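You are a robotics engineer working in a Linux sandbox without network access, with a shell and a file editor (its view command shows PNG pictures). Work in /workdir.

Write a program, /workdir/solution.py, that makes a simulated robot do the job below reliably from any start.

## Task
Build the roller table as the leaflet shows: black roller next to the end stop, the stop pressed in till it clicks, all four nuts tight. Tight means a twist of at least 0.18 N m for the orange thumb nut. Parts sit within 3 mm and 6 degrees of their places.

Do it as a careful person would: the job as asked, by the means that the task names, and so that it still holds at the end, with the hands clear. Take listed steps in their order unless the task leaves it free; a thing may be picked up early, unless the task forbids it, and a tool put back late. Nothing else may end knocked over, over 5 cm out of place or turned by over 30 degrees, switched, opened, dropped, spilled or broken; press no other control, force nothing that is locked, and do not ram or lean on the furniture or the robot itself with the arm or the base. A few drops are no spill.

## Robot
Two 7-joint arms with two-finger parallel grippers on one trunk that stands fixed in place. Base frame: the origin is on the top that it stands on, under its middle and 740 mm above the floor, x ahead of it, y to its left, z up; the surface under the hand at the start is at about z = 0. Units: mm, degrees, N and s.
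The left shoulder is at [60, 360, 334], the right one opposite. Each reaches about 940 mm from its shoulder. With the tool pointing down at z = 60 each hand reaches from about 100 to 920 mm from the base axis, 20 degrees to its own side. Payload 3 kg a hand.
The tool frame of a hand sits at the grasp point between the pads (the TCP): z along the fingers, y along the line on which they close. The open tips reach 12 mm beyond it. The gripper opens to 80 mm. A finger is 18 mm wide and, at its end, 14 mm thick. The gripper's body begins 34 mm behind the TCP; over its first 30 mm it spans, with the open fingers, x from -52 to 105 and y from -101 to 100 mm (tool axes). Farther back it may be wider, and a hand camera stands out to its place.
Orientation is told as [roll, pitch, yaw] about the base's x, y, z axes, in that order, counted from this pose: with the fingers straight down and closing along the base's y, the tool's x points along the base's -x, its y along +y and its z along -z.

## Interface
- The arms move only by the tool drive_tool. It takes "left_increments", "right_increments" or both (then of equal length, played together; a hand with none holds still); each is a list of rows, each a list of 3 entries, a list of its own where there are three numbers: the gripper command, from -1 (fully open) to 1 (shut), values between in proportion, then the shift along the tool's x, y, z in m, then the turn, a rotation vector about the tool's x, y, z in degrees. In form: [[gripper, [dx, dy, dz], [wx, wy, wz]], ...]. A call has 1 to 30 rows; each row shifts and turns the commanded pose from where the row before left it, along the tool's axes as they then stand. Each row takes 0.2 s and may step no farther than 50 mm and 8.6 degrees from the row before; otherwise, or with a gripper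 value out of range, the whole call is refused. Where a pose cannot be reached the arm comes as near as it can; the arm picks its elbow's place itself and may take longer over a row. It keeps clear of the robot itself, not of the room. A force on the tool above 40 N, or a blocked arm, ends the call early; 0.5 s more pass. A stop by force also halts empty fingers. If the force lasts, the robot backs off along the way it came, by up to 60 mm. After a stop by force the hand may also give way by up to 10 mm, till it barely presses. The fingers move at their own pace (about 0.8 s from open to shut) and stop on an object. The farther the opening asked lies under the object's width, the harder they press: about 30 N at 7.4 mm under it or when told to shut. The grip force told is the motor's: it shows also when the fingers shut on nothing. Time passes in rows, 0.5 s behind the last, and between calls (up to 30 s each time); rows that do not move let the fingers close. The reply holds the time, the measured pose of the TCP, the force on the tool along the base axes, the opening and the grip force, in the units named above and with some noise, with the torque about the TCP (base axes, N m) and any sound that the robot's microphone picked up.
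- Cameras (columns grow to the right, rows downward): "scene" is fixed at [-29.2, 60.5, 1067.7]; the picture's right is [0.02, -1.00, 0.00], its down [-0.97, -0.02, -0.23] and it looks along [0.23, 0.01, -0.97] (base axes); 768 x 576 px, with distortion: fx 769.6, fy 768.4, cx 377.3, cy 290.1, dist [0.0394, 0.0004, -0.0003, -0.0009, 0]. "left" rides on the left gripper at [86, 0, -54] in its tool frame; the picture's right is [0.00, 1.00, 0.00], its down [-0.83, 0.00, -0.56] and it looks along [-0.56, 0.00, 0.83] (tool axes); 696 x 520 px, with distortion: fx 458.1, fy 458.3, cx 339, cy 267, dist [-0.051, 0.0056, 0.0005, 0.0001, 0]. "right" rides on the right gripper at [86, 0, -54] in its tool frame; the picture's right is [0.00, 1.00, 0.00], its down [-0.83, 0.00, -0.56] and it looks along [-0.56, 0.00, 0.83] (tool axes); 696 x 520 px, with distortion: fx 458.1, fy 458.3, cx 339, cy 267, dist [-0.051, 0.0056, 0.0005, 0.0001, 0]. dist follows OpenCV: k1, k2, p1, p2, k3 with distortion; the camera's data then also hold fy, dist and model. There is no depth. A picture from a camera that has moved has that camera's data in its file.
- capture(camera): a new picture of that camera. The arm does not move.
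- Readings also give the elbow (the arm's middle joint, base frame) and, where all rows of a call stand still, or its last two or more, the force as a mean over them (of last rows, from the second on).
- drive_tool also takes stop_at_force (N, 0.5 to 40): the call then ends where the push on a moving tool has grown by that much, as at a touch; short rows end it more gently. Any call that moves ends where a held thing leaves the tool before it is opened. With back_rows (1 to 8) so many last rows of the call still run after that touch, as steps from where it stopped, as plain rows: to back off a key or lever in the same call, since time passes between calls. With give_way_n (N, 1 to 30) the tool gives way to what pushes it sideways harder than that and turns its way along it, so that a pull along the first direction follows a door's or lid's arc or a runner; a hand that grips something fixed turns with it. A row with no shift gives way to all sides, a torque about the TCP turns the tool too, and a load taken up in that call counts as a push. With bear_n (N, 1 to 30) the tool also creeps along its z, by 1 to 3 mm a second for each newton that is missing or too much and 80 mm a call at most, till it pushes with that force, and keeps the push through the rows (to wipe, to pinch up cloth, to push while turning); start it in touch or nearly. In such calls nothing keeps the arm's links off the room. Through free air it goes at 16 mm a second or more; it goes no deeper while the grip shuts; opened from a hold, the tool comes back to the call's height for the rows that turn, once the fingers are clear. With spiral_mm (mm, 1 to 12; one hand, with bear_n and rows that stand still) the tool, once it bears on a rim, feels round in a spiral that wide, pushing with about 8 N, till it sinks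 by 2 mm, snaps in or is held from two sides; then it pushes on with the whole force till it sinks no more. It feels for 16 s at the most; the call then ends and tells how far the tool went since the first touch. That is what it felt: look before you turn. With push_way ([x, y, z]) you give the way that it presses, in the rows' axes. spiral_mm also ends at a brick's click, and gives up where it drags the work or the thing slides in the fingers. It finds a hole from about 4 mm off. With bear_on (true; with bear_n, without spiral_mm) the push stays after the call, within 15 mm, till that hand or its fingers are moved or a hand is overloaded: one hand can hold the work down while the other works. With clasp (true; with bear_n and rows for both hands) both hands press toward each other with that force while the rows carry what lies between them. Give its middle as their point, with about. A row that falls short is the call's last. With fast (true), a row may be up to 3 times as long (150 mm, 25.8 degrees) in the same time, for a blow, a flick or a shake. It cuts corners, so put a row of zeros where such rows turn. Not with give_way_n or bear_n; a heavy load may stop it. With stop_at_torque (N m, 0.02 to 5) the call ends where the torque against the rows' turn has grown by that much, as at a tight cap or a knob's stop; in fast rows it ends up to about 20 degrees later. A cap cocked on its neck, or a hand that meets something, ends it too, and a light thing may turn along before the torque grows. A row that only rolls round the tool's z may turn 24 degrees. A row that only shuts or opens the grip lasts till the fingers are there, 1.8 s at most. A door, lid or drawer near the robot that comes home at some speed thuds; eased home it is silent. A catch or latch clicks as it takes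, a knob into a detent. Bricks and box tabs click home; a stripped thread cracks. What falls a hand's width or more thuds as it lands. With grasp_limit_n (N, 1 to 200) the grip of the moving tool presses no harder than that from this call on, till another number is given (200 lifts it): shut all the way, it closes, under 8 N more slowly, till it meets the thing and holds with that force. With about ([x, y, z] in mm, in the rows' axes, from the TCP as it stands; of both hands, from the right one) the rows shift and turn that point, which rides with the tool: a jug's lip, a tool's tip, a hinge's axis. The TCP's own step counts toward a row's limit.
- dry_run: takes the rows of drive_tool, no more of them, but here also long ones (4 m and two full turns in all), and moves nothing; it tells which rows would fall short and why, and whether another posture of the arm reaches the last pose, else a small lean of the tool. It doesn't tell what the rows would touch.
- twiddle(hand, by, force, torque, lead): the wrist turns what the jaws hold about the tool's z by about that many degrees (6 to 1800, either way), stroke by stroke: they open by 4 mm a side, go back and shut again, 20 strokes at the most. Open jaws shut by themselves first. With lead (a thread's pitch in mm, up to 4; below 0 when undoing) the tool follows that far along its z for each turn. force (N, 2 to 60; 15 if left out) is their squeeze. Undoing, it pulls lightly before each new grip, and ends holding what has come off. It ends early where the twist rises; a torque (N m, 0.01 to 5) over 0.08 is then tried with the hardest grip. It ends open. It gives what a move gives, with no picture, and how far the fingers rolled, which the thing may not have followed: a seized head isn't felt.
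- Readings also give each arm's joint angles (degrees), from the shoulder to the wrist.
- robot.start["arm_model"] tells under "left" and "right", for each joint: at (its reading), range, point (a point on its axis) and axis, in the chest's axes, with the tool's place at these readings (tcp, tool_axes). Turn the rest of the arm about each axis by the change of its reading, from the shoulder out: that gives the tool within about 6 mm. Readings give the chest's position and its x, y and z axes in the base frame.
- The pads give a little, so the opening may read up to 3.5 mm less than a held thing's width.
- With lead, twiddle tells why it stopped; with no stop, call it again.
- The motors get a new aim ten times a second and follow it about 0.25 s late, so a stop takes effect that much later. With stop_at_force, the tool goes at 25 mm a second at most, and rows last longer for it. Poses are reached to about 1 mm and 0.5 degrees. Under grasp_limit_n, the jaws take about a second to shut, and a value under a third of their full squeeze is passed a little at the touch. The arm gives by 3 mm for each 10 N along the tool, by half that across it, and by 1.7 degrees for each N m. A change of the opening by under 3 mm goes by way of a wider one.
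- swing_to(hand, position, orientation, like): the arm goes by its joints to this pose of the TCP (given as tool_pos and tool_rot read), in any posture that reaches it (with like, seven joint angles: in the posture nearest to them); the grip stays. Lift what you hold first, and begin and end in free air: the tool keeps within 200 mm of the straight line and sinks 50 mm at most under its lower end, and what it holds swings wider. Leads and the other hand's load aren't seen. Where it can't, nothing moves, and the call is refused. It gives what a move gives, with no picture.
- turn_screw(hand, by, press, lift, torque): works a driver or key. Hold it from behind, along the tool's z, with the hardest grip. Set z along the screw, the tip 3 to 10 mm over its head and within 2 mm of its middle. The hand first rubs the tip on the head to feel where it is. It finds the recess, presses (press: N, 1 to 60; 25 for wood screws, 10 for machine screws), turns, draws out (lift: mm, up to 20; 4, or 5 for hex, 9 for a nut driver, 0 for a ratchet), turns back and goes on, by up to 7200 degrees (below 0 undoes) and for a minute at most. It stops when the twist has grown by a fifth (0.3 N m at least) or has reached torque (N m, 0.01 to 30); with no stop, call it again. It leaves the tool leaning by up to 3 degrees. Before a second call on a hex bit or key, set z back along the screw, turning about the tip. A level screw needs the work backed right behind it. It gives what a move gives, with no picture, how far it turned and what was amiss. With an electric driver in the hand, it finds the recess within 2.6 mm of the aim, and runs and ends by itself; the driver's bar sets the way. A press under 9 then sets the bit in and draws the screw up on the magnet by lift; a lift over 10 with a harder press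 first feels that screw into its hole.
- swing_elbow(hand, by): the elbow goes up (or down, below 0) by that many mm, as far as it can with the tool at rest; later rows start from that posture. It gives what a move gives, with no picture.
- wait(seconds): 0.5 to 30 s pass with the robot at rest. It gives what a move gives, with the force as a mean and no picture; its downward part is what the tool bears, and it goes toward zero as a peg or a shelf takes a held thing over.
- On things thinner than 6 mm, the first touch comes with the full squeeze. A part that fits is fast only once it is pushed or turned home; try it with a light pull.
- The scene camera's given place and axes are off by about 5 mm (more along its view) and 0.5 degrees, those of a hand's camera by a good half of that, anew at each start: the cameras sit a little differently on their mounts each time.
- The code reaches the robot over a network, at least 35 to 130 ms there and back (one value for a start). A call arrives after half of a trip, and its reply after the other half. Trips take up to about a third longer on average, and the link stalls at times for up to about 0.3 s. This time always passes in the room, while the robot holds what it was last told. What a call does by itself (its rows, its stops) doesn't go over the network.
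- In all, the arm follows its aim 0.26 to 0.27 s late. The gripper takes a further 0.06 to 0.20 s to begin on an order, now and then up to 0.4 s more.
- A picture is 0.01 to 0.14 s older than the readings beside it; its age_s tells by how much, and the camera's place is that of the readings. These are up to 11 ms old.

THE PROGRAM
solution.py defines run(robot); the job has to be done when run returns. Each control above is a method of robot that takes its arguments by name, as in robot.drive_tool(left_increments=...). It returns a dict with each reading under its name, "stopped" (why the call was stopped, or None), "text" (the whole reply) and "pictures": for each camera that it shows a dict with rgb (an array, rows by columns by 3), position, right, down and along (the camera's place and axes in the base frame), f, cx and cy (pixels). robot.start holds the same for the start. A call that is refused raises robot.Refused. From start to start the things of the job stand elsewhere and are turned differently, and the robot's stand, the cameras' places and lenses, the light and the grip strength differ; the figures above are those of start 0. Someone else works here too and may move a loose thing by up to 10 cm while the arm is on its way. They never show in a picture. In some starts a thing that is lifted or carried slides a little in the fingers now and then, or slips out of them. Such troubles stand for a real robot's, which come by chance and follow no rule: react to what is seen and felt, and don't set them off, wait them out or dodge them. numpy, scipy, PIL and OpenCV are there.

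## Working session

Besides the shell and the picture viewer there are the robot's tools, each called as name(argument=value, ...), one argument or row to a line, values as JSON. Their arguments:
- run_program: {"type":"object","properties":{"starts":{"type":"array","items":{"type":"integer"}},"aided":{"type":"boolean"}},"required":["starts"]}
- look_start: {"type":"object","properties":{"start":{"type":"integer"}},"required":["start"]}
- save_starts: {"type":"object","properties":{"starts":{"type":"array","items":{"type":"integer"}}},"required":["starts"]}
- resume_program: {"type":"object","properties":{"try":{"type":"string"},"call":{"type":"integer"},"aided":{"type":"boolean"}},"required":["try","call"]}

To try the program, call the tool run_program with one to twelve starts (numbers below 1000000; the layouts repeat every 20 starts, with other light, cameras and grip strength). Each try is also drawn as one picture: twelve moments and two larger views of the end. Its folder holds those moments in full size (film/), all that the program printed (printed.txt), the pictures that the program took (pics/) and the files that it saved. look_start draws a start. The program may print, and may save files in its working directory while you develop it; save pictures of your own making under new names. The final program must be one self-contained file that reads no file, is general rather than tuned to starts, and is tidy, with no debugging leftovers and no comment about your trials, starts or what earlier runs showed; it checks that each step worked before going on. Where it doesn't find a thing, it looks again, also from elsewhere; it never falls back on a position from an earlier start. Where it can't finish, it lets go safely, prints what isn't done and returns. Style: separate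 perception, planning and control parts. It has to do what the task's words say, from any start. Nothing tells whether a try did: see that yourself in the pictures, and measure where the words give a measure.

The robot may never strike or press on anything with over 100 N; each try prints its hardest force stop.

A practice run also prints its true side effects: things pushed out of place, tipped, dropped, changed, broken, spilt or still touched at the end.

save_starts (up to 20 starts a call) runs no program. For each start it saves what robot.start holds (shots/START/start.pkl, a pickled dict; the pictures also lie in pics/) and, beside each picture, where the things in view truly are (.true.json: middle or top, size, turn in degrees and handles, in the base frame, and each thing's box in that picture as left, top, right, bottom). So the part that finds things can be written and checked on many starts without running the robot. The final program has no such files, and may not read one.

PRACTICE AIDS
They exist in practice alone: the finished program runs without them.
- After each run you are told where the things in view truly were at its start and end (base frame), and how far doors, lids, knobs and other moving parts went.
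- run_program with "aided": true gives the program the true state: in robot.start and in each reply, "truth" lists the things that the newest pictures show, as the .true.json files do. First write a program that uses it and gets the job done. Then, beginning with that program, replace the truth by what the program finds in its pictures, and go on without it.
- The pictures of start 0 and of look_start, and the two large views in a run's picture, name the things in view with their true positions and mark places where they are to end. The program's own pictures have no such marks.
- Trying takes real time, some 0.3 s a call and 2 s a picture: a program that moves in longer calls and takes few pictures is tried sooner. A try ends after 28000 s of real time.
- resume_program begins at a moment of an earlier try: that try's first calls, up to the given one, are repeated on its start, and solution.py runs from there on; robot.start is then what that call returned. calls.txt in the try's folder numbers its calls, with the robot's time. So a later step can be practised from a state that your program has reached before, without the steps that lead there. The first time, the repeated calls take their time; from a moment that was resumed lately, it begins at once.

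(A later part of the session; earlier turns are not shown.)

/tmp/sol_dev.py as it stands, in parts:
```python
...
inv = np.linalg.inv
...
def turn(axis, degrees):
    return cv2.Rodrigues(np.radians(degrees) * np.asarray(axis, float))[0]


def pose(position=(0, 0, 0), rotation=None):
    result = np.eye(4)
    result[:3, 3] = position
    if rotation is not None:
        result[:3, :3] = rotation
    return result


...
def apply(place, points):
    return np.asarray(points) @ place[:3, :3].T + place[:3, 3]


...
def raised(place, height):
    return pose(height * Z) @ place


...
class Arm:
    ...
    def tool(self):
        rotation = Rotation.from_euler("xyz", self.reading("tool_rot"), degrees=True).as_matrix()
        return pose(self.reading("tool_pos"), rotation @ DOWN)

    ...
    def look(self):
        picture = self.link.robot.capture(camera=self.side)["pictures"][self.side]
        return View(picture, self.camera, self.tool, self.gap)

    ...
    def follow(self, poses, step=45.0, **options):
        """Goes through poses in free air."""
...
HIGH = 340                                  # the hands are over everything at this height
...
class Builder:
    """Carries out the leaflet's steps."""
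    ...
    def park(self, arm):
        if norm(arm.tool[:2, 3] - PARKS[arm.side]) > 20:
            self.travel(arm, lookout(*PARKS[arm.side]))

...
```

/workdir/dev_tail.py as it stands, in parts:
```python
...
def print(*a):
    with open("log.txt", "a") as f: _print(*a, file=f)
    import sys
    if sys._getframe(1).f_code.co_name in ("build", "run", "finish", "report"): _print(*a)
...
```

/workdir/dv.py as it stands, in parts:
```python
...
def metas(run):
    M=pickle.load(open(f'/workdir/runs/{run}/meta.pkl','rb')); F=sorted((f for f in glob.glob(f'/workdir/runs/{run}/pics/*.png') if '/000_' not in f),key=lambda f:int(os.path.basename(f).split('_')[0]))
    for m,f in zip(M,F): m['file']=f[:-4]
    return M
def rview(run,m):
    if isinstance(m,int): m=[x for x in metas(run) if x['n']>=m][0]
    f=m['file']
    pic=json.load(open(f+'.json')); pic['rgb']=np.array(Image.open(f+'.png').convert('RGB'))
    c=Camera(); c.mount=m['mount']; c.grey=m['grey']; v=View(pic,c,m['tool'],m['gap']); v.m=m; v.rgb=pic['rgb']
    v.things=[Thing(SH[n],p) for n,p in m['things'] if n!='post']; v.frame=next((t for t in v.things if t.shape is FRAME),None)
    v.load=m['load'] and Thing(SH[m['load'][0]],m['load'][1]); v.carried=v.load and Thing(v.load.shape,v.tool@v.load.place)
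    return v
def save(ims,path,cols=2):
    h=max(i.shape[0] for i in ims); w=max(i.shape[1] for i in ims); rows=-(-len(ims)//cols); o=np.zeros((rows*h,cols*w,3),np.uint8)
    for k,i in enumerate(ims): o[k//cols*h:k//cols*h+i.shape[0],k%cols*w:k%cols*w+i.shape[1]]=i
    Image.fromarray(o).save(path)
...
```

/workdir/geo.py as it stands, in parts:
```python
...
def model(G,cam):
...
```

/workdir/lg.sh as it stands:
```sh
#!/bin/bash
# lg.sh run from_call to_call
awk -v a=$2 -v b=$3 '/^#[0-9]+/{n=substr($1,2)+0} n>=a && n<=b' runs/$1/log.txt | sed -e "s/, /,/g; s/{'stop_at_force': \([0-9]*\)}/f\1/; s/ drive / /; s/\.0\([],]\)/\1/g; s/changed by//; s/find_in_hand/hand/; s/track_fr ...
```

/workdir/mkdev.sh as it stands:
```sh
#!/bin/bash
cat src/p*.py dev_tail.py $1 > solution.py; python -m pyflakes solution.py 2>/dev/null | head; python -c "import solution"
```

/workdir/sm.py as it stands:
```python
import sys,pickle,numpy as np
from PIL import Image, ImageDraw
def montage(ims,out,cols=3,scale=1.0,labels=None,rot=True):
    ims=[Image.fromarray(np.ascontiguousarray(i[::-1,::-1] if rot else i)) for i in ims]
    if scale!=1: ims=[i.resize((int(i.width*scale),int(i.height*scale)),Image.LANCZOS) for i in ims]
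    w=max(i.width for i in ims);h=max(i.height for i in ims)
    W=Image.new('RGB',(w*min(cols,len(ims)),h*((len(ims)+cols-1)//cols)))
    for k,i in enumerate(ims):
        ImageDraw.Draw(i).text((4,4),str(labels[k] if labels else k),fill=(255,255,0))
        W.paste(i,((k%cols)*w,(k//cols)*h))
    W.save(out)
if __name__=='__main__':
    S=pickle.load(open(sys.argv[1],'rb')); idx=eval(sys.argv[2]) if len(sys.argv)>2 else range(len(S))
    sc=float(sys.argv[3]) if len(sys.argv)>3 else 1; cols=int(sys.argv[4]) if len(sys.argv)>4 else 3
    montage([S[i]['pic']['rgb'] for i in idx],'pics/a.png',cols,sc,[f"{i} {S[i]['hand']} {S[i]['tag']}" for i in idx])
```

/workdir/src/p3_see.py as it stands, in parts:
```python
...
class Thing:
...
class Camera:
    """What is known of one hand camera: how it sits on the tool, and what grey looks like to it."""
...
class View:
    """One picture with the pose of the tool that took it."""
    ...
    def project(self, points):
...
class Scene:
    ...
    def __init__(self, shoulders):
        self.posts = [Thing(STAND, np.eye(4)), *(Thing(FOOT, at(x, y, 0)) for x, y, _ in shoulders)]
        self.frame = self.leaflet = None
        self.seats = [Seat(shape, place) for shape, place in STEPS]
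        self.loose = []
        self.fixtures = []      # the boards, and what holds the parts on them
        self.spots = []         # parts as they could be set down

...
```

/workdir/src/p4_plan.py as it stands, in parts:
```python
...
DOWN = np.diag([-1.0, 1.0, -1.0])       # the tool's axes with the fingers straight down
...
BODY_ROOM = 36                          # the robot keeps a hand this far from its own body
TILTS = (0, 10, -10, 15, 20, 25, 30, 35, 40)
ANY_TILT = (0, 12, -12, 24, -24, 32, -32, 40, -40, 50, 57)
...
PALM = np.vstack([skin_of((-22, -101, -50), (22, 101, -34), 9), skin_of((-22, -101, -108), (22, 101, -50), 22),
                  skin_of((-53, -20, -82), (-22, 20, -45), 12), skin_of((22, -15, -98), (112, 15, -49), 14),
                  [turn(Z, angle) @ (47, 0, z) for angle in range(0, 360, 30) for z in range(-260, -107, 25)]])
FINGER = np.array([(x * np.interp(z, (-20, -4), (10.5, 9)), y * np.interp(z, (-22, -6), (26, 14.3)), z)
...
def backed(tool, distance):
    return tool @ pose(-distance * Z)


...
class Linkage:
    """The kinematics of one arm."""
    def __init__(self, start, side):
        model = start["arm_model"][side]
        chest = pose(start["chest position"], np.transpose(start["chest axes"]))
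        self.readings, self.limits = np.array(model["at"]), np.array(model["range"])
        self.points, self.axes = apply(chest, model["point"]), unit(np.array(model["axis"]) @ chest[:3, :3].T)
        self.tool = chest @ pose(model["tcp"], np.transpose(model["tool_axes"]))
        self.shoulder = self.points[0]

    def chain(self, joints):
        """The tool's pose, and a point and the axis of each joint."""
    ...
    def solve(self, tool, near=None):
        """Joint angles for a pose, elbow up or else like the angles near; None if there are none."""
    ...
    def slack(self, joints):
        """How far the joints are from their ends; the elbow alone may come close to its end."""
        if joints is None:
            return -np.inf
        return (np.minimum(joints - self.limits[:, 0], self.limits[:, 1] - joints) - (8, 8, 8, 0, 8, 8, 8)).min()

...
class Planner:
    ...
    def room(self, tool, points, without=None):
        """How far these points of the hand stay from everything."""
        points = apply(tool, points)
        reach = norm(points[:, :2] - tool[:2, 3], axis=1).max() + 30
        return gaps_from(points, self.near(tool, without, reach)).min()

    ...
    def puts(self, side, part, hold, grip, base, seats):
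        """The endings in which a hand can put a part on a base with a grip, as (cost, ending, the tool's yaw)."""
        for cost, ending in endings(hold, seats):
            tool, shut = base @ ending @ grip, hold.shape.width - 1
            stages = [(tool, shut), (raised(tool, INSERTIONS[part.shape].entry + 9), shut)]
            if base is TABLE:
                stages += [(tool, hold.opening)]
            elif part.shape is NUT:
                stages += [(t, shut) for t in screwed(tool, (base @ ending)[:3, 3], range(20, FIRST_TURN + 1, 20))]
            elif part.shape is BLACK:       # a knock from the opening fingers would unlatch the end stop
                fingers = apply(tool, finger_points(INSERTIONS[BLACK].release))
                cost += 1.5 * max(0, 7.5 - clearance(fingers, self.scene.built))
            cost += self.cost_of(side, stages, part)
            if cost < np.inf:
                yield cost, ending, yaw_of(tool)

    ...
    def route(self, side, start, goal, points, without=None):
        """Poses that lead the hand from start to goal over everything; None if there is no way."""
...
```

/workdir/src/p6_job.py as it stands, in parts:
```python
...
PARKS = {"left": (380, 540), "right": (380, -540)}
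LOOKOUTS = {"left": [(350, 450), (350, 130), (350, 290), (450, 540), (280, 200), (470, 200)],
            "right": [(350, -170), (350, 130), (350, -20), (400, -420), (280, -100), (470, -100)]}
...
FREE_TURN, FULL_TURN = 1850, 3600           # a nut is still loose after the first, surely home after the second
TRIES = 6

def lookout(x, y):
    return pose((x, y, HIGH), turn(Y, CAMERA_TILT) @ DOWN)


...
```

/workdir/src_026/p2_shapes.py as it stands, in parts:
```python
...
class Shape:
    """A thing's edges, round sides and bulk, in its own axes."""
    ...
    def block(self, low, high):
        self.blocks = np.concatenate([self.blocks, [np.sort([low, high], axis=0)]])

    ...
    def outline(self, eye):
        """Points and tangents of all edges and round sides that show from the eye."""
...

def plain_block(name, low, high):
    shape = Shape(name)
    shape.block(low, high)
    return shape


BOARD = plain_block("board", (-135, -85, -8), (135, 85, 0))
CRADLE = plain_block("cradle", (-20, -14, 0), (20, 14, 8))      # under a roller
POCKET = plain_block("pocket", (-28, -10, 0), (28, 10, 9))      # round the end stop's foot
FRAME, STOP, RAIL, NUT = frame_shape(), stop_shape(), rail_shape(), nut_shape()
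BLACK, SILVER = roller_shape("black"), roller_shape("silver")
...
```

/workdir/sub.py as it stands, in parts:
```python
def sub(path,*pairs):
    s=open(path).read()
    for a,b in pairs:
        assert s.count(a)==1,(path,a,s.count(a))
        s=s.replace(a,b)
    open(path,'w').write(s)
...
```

```bash
cd /workdir; ./lg.sh 028_start8 62 70 330 | grep -v "^   fit refit \(sil\|bla\|nut\|rail\)\|look$\|scene"; grep -l "leant on" runs/*/log.txt; cat > v.py <<'E'
from dv import *
S=pickle.load(open('shots/0/start.pkl','rb'))
for side,p,r in (('right',[430,-99.9,62.3],[0.3,65.5,0.2]),('right',[422.4,-100.9,114.5],[-1,67.2,-0.8]),('right',[417,-100.3,42.1],[0,65.5,0]),('left',[405,-107,58],[0,66,-90])):
    L=Linkage(S,side); T=pose(p,Rotation.from_euler('xyz',r,degrees=True).as_matrix()@DOWN); q=L.solve(T); _,P,A=L.chain(q)
    print(q.round()); print(P.round().tolist()); print(apply(inv(T),P[3:]).round().tolist())
E
python v.py
```

```text
#62 156.6 l2  [405.1,-106.9,58.5] [-0.2,66,-90.1] F [0.1,-0.5,0.3] T 0.0 gap 11.4 q [-25,51,-34]  
   fit hand end stop [0.05,-0.04,0.71,-0,-2.47,-0.29] 0.88 36
#64 157.9 l2  [404.3,-106.8,39.9] [-0.2,66,-90.2] F [1.1,0.3,-0.2] T 0.01 gap 11.4 q [-24,48,-33]  
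#65 160.1 l13 f3 [405.7,-107.8,33.3] [-0.2,66.1,-90.1] F [-0.2,0.8,0.2] T 0.0 gap 11.4 q [-24,45,-33] row 8: touch 
#66 161.1 l1  [405.7,-107.8,33.2] [-0.2,66.1,-90.1] F [-0.7,0.5,0.2] T 0.04 gap 25.4 q [-24,45,-33]  
#67 163.2 l8  [404,-124.7,55.6] [0.2,66,-90] F [-0.3,-0.3,1.2] T 0.02 gap 25.4 q [-26,26,-36]  ['left hand out of reach,approached as far as the arm can: row 7 (row 7: the arm is stretched; short by 6.0 mm and 0.0 degrees)']
#68 164.0 l3  [403.5,-124.4,56.1] [0.1,66.1,-90] F [-0.3,0.3,0.3] T 0.05 gap 25.4 q [-26,25,-36]  ['left hand out of reach,approached as far as the arm can: row 1 (row 1: the arm is stretched; short by 5.0 mm and 0.0 degrees)']
end stop: the left hand was stopped on its way
== recover
#69 165.3 l1  [403.1,-124.6,56.5] [0.1,66.1,-90] F [0.3,0.3,-0.2] T 0.02 gap 29.3 q [-26,25,-36]  
#70 166.7 l7  [401.7,-128.8,73.7] [0.2,66,-90] F [-0.1,0,1.2] T -0.02 gap 29.3 q [-26,30,-36]  ['left hand out of reach,approached as far as the arm can: row 4 (row 4: the arm is stretched; short by 9.0 mm and 0.0 degrees)']
runs/028_start0/log.txt
runs/028_start1/log.txt
[25. 46.  0. 98. 23. 98. 14.]
[[60.0, -360.0, 334.0], [60.0, -360.0, 334.0], [268.0, -265.0, 552.0], [320.0, -241.0, 492.0], [583.0, -122.0, 226.0], [583.0, -122.0, 226.0], [521.0, -100.0, 104.0]]
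[[437.0, -141.0, -78.0], [85.0, -21.0, -207.0], [85.0, -21.0, -207.0], [0.0, -0.0, -100.0]]
[ 24.  40.   0. 101.  23. 103.  16.]
[[60.0, -360.0, 334.0], [60.0, -360.0, 334.0], [246.0, -275.0, 575.0], [304.0, -249.0, 521.0], [580.0, -123.0, 273.0], [580.0, -123.0, 273.0], [515.0, -100.0, 153.0]]
[[420.0, -151.0, -47.0], [85.0, -24.0, -207.0], [85.0, -24.0, -207.0], [0.0, -0.0, -100.0]]
[ 25.  48.   0. 100.  23.  95.  13.]
[[60.0, -360.0, 334.0], [60.0, -360.0, 334.0], [271.0, -261.0, 548.0], [321.0, -237.0, 487.0], [570.0, -120.0, 206.0], [570.0, -120.0, 206.0], [508.0, -100.0, 84.0]]
[[444.0, -137.0, -97.0], [86.0, -20.0, -207.0], [86.0, -20.0, -207.0], [0.0, -0.0, -100.0]]
[ 64.  73.   0.  49. -27. 119. -25.]
[[60.0, 360.0, 334.0], [60.0, 360.0, 334.0], [193.0, 89.0, 428.0], [204.0, 67.0, 349.0], [367.0, -264.0, 215.0], [367.0, -264.0, 215.0], [405.0, -198.0, 99.0]]
[[337.0, -201.0, 41.0], [80.0, -38.0, -207.0], [80.0, -38.0, -207.0], [0.0, -0.0, -100.0]]
```

View /workdir/runs/028_start0/film.png

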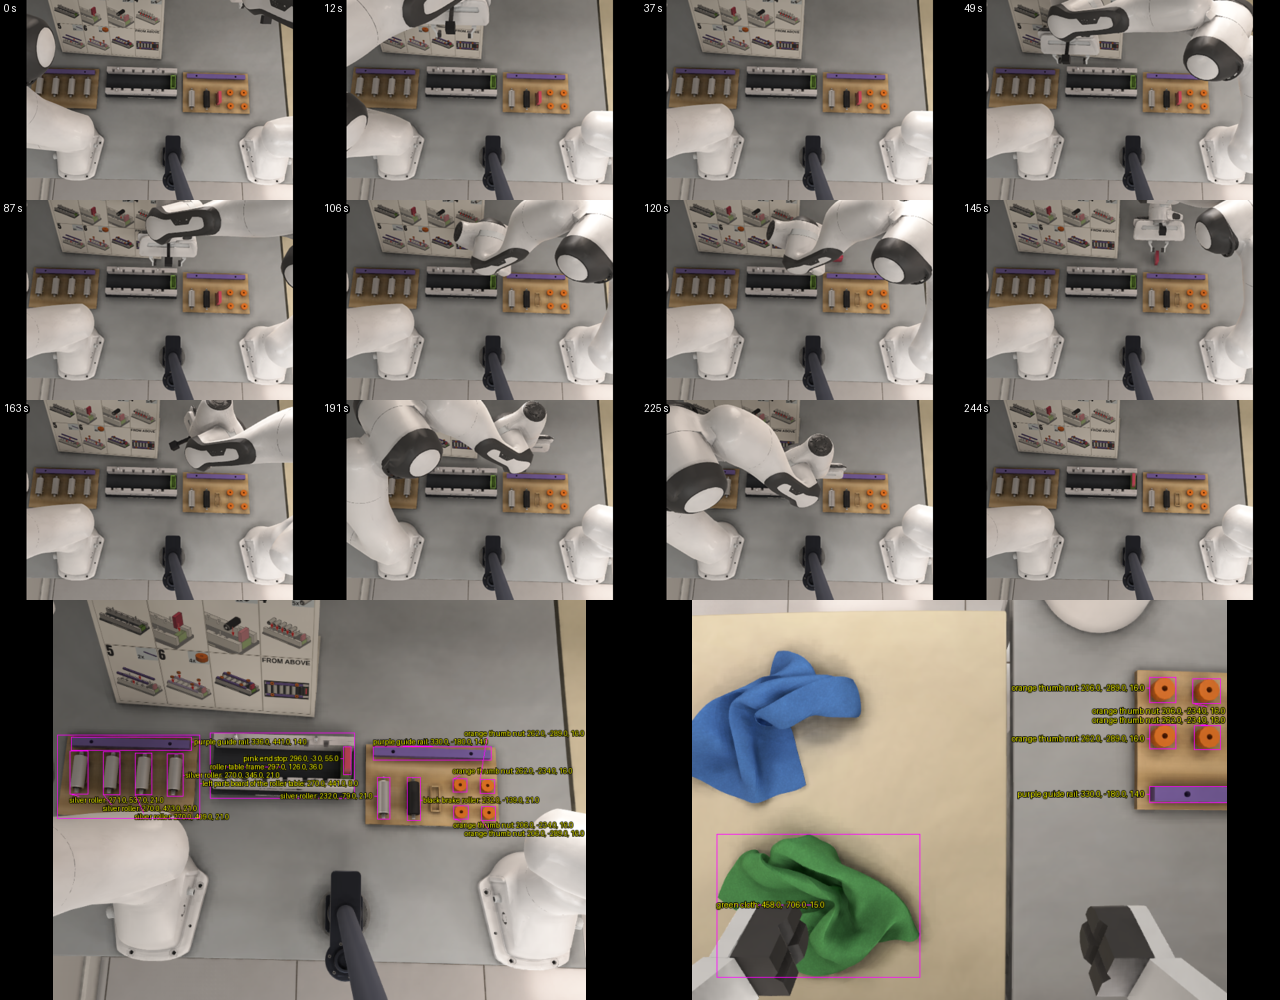

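```bash
cd /workdir; cat > x9.py <<'E'

def run(robot):
    b = Builder(robot); a = b.arms['right']; l = b.arms['left']
    for arm in b.arms.values(): arm.follow([raised(arm.tool, HIGH - arm.tool[2, 3])])
    b.park(l)
    for p, pitch, yaw in (((380, -150, 340), 70, 0), ((330, -300, 200), 75, 0), ((380, -300, 340), 70, -60)):
        a.follow([pose(p, turn(Z, yaw) @ turn(Y, pitch) @ DOWN)]); a.look()
    b.park(a)
    for p, pitch, yaw in (((380, 400, 420), 70, 45),):
        l.follow([pose(p, turn(Z, yaw) @ turn(Y, pitch) @ DOWN)]); l.look()
E
./mkdev.sh x9.py
```

```text
(no output)
```

run_program(
  starts=[0,8],
)

```text
start 0: the program ran to its end; ended at 20 s after 12 calls; force stops 0; side effects: none; picture: runs/029_start0/film.png
truly, at the start (base frame, mm): roller table frame middle [297.0, 126.0, 36.0], turned -90.0 degrees; silver roller middle [271.0, 537.0, 21.0], turned -90.0 degrees; silver roller middle [270.0, 473.0, 21.0], turned -90.0 degrees; silver roller middle [270.0, 409.0, 21.0], turned -90.0 degrees; silver roller middle [270.0, 345.0, 21.0], turned -90.0 degrees; silver roller middle [232.0, -79.0, 21.0], turned -90.0 degrees; black brake roller middle [232.0, -139.0, 21.0], turned -90.0 degrees; purple guide rail middle [336.0, 441.0, 14.0], turned -90.0 degrees; purple guide rail middle [330.0, -180.0, 14.0], turned -90.0 degrees; orange thumb nut middle [206.0, -234.0, 16.0], turned -90.0 degrees; orange thumb nut middle [206.0, -289.0, 16.0], turned -90.0 degrees; orange thumb nut middle [262.0, -234.0, 16.0], turned -90.0 degrees; orange thumb nut middle [262.0, -289.0, 16.0], turned -90.0 degrees; pink end stop middle [234.0, -185.0, 33.0], turned -90.0 degrees; leaflet middle [513.0, 252.0, 133.0], turned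 -93.0 degrees; right parts board of the roller table middle [264.0, -179.0, 8.0], turned -90.0 degrees
truly, at the end (base frame, mm): roller table frame middle [297.0, 126.0, 36.0], turned -90.0 degrees; silver roller middle [271.0, 537.0, 21.0], turned -90.0 degrees; silver roller middle [270.0, 473.0, 21.0], turned -90.0 degrees; silver roller middle [270.0, 409.0, 21.0], turned -90.0 degrees; silver roller middle [270.0, 345.0, 21.0], turned -90.0 degrees; silver roller middle [232.0, -79.0, 21.0], turned -90.0 degrees; black brake roller middle [232.0, -139.0, 21.0], turned -90.0 degrees; purple guide rail middle [336.0, 441.0, 14.0], turned -90.0 degrees; purple guide rail middle [330.0, -180.0, 14.0], turned -90.0 degrees; orange thumb nut middle [206.0, -234.0, 16.0], turned -90.0 degrees; orange thumb nut middle [206.0, -289.0, 16.0], turned -90.0 degrees; orange thumb nut middle [262.0, -234.0, 16.0], turned -90.0 degrees; orange thumb nut middle [262.0, -289.0, 16.0], turned -90.0 degrees; pink end stop middle [234.0, -185.0, 33.0], turned -90.0 degrees; green cloth middle [458.0, -706.0, 15.0]; leaflet middle [513.0, 252.0, 133.0], turned -93.0 degrees

start 8: the program ran to its end; ended at 20 s after 12 calls; force stops 0; side effects: none; picture: runs/029_start8/film.png
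truly, at the start (base frame, mm): roller table frame middle [296.0, 133.0, 36.0], turned -104.0 degrees; silver roller middle [256.0, 484.0, 21.0], turned -86.0 degrees; silver roller middle [260.0, 420.0, 21.0], turned -86.0 degrees; silver roller middle [264.0, 356.0, 21.0], turned -86.0 degrees; silver roller middle [230.0, -76.0, 21.0], turned -90.0 degrees; black brake roller middle [230.0, -136.0, 21.0], turned -90.0 degrees; purple guide rail middle [324.0, 456.0, 14.0], turned -86.0 degrees; purple guide rail middle [329.0, -176.0, 14.0], turned -90.0 degrees; orange thumb nut middle [205.0, -231.0, 16.0], turned -90.0 degrees; orange thumb nut middle [205.0, -286.0, 16.0], turned -90.0 degrees; orange thumb nut middle [261.0, -231.0, 16.0], turned -90.0 degrees; orange thumb nut middle [261.0, -286.0, 16.0], turned -90.0 degrees; pink end stop middle [233.0, -182.0, 33.0], turned -90.0 degrees; leaflet middle [517.0, 216.0, 133.0], turned -88.0 degrees; right parts board of the roller table middle [263.0, -176.0, 8.0], turned -90.0 degrees; left parts board of the roller table middle [258.0, 452.0, 8.0], turned -86.0 degrees
truly, at the end (base frame, mm): roller table frame middle [296.0, 133.0, 36.0], turned -104.0 degrees; silver roller middle [252.0, 547.0, 21.0], turned -86.0 degrees; silver roller middle [256.0, 484.0, 21.0], turned -86.0 degrees; silver roller middle [260.0, 420.0, 21.0], turned -86.0 degrees; silver roller middle [264.0, 356.0, 21.0], turned -86.0 degrees; silver roller middle [230.0, -76.0, 21.0], turned -90.0 degrees; black brake roller middle [230.0, -136.0, 21.0], turned -90.0 degrees; purple guide rail middle [324.0, 456.0, 14.0], turned -86.0 degrees; purple guide rail middle [329.0, -176.0, 14.0], turned -90.0 degrees; orange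 thumb nut middle [205.0, -231.0, 16.0], turned -90.0 degrees; orange thumb nut middle [205.0, -286.0, 16.0], turned -90.0 degrees; orange thumb nut middle [261.0, -231.0, 16.0], turned -90.0 degrees; orange thumb nut middle [261.0, -286.0, 16.0], turned -90.0 degrees; pink end stop middle [233.0, -182.0, 33.0], turned -90.0 degrees; green cloth middle [458.0, -706.0, 15.0]; leaflet middle [517.0, 216.0, 133.0], turned -88.0 degrees
```

```bash
cd /workdir; ./mkdev.sh; cat > v.py <<'E'
from dv import *
ims=[]
for run in ('029_start0','029_start8'):
  for m in metas(run):
    v=rview(run,m); im=v.rgb.copy()
    for x in (600,650,700,750,800):
        P=v.project(np.array([(x,y,0) for y in range(-900,901,25)],float))
        for p in P: cv2.circle(im,tuple(int(a) for a in p),1,(255,0,0) if x==700 else (0,255,255),-1)
    for y in (650,700,750,800):
        P=v.project(np.array([(x,y,0) for x in range(300,700,25)],float))
        for p in P: cv2.circle(im,tuple(int(a) for a in p),1,(255,0,0) if y==700 else (0,255,0),-1)
    ims.append(im)
save([ims[i] for i in (0,1,2,3,4,7)],'pics/a.png',3)
E
python v.py
```

```text
(no output)
```

View /workdir/pics/a.png

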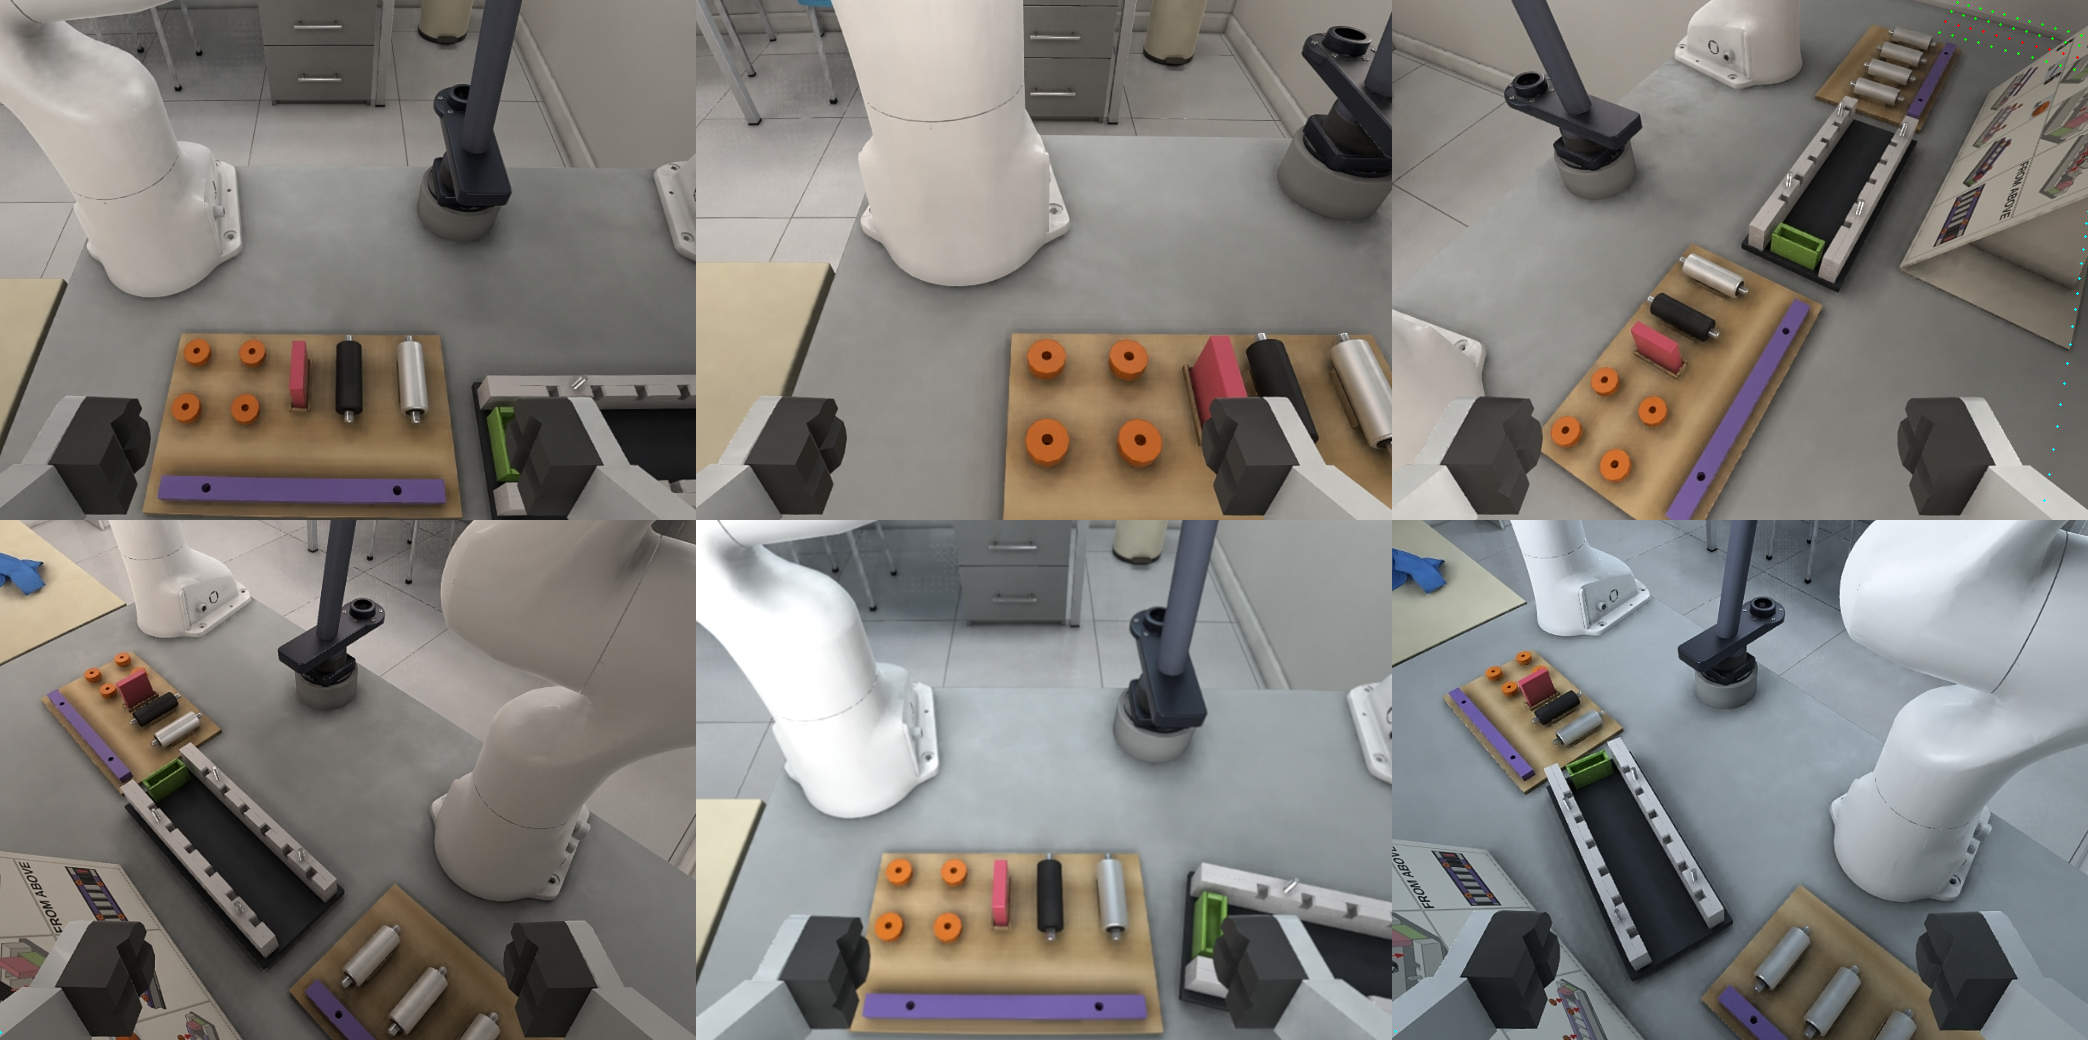

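```bash
cd /workdir; cat > v.py <<'E'
from dv import *
ims=[]
for s,side in ((0,'right'),(8,'right'),(5,'right'),(0,'left'),(3,'right'),(12,'right')):
    S=pickle.load(open(f'shots/{s}/start.pkl','rb')); pic=S['pictures'][side]
    T=pose(S[side+'_tool_pos'],Rotation.from_euler('xyz',S[side+'_tool_rot'],degrees=True).as_matrix()@DOWN)
    v=View(pic,Camera(),T,80); im=np.array(pic['rgb']).copy()
    for x in (600,650,700,750,800):
        P=v.project(np.array([(x,y,0) for y in range(-900,901,25)],float))
        for p in P: cv2.circle(im,tuple(int(a) for a in p),1,(255,0,0) if x==700 else (0,255,255),-1)
    ims.append(im); print(S[side+'_tool_pos'])
save(ims,'pics/a.png',3)
E
python v.py
```

```text
[494.8, -261.8, 274.4]
[491.0, -175.8, 327.8]
[490.2, -229.0, 343.7]
[623.5, 306.7, 292.0]
[474.9, -233.4, 284.5]
[562.5, -256.8, 252.3]
```

View /workdir/pics/a.png

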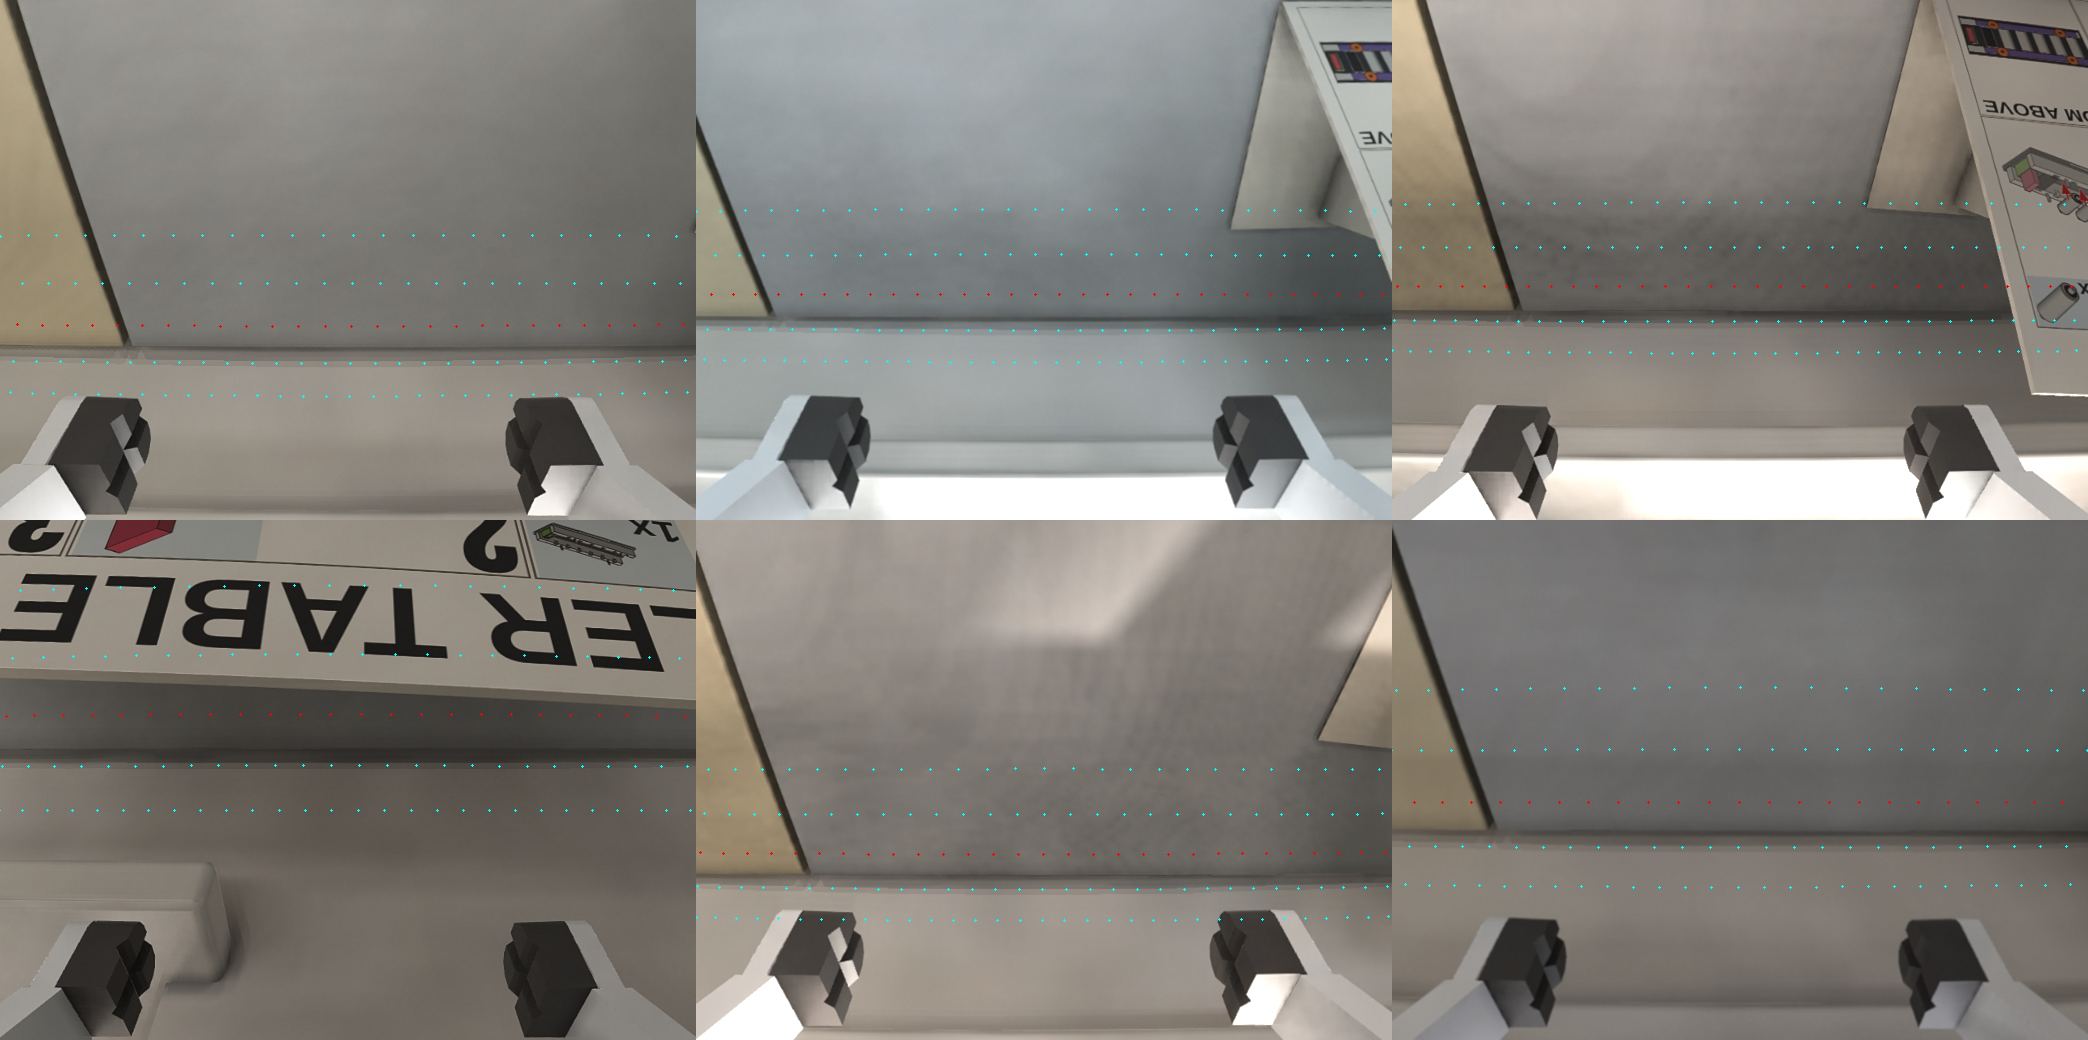

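```bash
cd /workdir; cat > v.py <<'E'
from sub import sub
sub('src/p2_shapes.py',
("""def plain_block(name, low, high):
    shape = Shape(name)
    shape.block(low, high)
    return shape


BOARD = plain_block("board", (-135, -85, -8), (135, 85, 0))
CRADLE = plain_block("cradle", (-20, -14, 0), (20, 14, 8))      # under a roller
POCKET = plain_block("pocket", (-28, -10, 0), (28, 10, 9))      # round the end stop's foot
""","""def plain_shape(name, *blocks):
    shape = Shape(name)
    for low, high in blocks:
        shape.block(low, high)
    return shape


BOARD = plain_shape("board", ((-135, -85, -8), (135, 85, 0)))
CRADLE = plain_shape("cradle", ((-20, -14, 0), (20, 14, 8)))        # under a roller
POCKET = plain_shape("pocket", ((-28, -10, 0), (28, 10, 9)))        # round the end stop's foot
BOUNDS = plain_shape("bounds of the workplace", ((680, -2000, 0), (2000, 2000, 280)),
                     ((725, -2000, 0), (2000, 2000, 2000)), ((-2000, 725, 0), (2000, 2000, 2000)))
"""))
sub('src/p3_see.py',
("""        self.fixtures = []      # the boards, and what holds the parts on them
""","""        self.fixtures = [Thing(BOUNDS, np.eye(4))]      # also the boards, and what holds the parts on them
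"""))
sub('src/p4_plan.py',
("range(-260, -107, 25)","range(-290, -107, 26)"),
("""        self.readings, self.limits = np.array(model["at"]), np.array(model["range"])
""","""        self.readings, self.limits = np.array(model["at"]), np.array(model["range"]) + JOINT_MARGINS
"""),
("""        \"\"\"How far the joints are from their ends; the elbow alone may come close to its end.\"\"\"
""","""        \"\"\"How far the joints are from their limits.\"\"\"
"""),
("return (np.minimum(joints - self.limits[:, 0], self.limits[:, 1] - joints) - (8, 8, 8, 0, 8, 8, 8)).min()",
 "return np.minimum(joints - self.limits[:, 0], self.limits[:, 1] - joints).min()"),
("""TILTS = (0, 10""","""JOINT_MARGINS = [(8, -8)] * 3 + [(40, 0)] + [(8, -8)] * 3      # the elbow may fold up fully, but not stretch out
TILTS = (0, 10"""),
("stages += [(tool, hold.opening)]\n","stages += [(tool, hold.opening), (backed(raised(tool, 14), 28), hold.opening)]\n"))
sub('src/p6_job.py',("TRIES = 6","TRIES = 8"))
E
python v.py; cat > v.py <<'E'
from dv import *
for s in range(20):
    S=pickle.load(open(f'shots/{s}/start.pkl','rb'))
    if s==0: print(S['arm_model']['left']['range'])
    class R: start=S
    b=Builder(R); o=[]
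    for side,a in b.arms.items():
        T=raised(a.tool,HIGH-a.tool[2,3]); goal=lookout(*(LOOKOUTS[side][0] if side=='left' else PARKS[side]))
        r=b.planner.route(side,T,goal,a.outline(80))
        o.append((a.tool[:3,3].round().tolist(),round(b.planner.room(T,a.outline(80))),r and round(min(b.planner.room(t,a.outline(80)) for t in r))))
    print(s,o)
for side in LOOKOUTS: print([round(b.planner.room(lookout(*p),PALM)) for p in LOOKOUTS[side]+[PARKS[side]]])
E
python v.py; (python tall.py 0 1 2 3 4 5 6 7 8 9 > /tmp/a.txt &  python tall.py 10 11 12 13 14 15 16 17 18 19 > /tmp/b.txt; wait); cat /tmp/a.txt /tmp/b.txt
```

```text
[[-164.0, 164.0], [-99.0, 99.0], [-164.0, 164.0], [6.0, 174.0], [-164.0, 164.0], [-33.0, 179.0], [-209.0, 119.0]]
0 [([624.0, 307.0, 292.0], 48, 48), ([495.0, -262.0, 274.0], 169, 132)]
1 [([527.0, 172.0, 329.0], 145, 134), ([528.0, -199.0, 332.0], 144, 110)]
2 [([494.0, 263.0, 258.0], 169, 162), ([559.0, -288.0, 341.0], 113, 107)]
3 [([483.0, 272.0, 350.0], 178, 164), ([475.0, -233.0, 284.0], 185, 133)]
4 [([510.0, 232.0, 253.0], 158, 151), ([597.0, -287.0, 310.0], 75, 75)]
5 [([588.0, 315.0, 312.0], 84, 84), ([490.0, -229.0, 344.0], 172, 129)]
6 [([612.0, 310.0, 334.0], 60, 60), ([661.0, -216.0, 271.0], 11, 11)]
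7 [([639.0, 229.0, 274.0], 33, 33), ([562.0, -202.0, 323.0], 110, 94)]
8 [([506.0, 224.0, 264.0], 160, 152), ([491.0, -176.0, 328.0], 172, 120)]
9 [([484.0, 239.0, 264.0], 177, 163), ([556.0, -205.0, 277.0], 116, 97)]
10 [([600.0, 264.0, 327.0], 72, 72), ([636.0, -241.0, 264.0], 36, 36)]
11 [([609.0, 230.0, 342.0], 63, 63), ([619.0, -224.0, 360.0], 53, 53)]
12 [([628.0, 253.0, 278.0], 44, 44), ([562.0, -257.0, 252.0], 110, 101)]
13 [([495.0, 260.0, 276.0], 168, 161), ([565.0, -277.0, 256.0], 107, 102)]
14 [([599.0, 314.0, 323.0], 73, 73), ([566.0, -234.0, 325.0], 106, 96)]
15 [([505.0, 242.0, 258.0], 161, 154), ([611.0, -303.0, 287.0], 61, 61)]
16 [([502.0, 184.0, 347.0], 163, 149), ([520.0, -207.0, 271.0], 150, 115)]
17 [([558.0, 264.0, 272.0], 114, 114), ([540.0, -248.0, 260.0], 132, 112)]
18 [([536.0, 225.0, 328.0], 136, 135), ([524.0, -176.0, 290.0], 147, 108)]
19 [([650.0, 229.0, 324.0], 22, 22), ([527.0, -242.0, 326.0], 145, 117)]
[164, 173, 158, 73, 139, 53, 84]
[173, 173, 173, 123, 197, 53, 143]Traceback (most recent call last):
  File "/workdir/tall.py", line 7, in <module>
    tr=next(filter(None,(workable(b,pl.to_seat(p,S.place),sc.frame.place) for p in parts)),None); n=0
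  File "/workdir/tall.py", line 7, in <genexpr>
    tr=next(filter(None,(workable(b,pl.to_seat(p,S.place),sc.frame.place) for p in parts)),None); n=0
                         ~~~~~~~~^^^^^^^^^^^^^^^^^^^^^^^^^^^^^^^^^^^^^^^^
  File "/workdir/tstray.py", line 15, in workable
    if pl.route(side,lookout(*PARKS[side]),backed(grasp,STANDOFF),np.vstack([PALM,finger_points(h.opening)])) and pl.route(side,raised(grasp,LIFT),raised(home,INSERTIONS[part.shape].entry+9),load,part):
                                                                                                                                             ^^^^
NameError: name 'LIFT' is not defined
Traceback (most recent call last):
  File "/workdir/tall.py", line 7, in <module>
    tr=next(filter(None,(workable(b,pl.to_seat(p,S.place),sc.frame.place) for p in parts)),None); n=0
  File "/workdir/tall.py", line 7, in <genexpr>
    tr=next(filter(None,(workable(b,pl.to_seat(p,S.place),sc.frame.place) for p in parts)),None); n=0
                         ~~~~~~~~^^^^^^^^^^^^^^^^^^^^^^^^^^^^^^^^^^^^^^^^
  File "/workdir/tstray.py", line 15, in workable
    if pl.route(side,lookout(*PARKS[side]),backed(grasp,STANDOFF),np.vstack([PALM,finger_points(h.opening)])) and pl.route(side,raised(grasp,LIFT),raised(home,INSERTIONS[part.shape].entry+9),load,part):
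                                                                                                                                             ^^^^
NameError: name 'LIFT' is not defined
```

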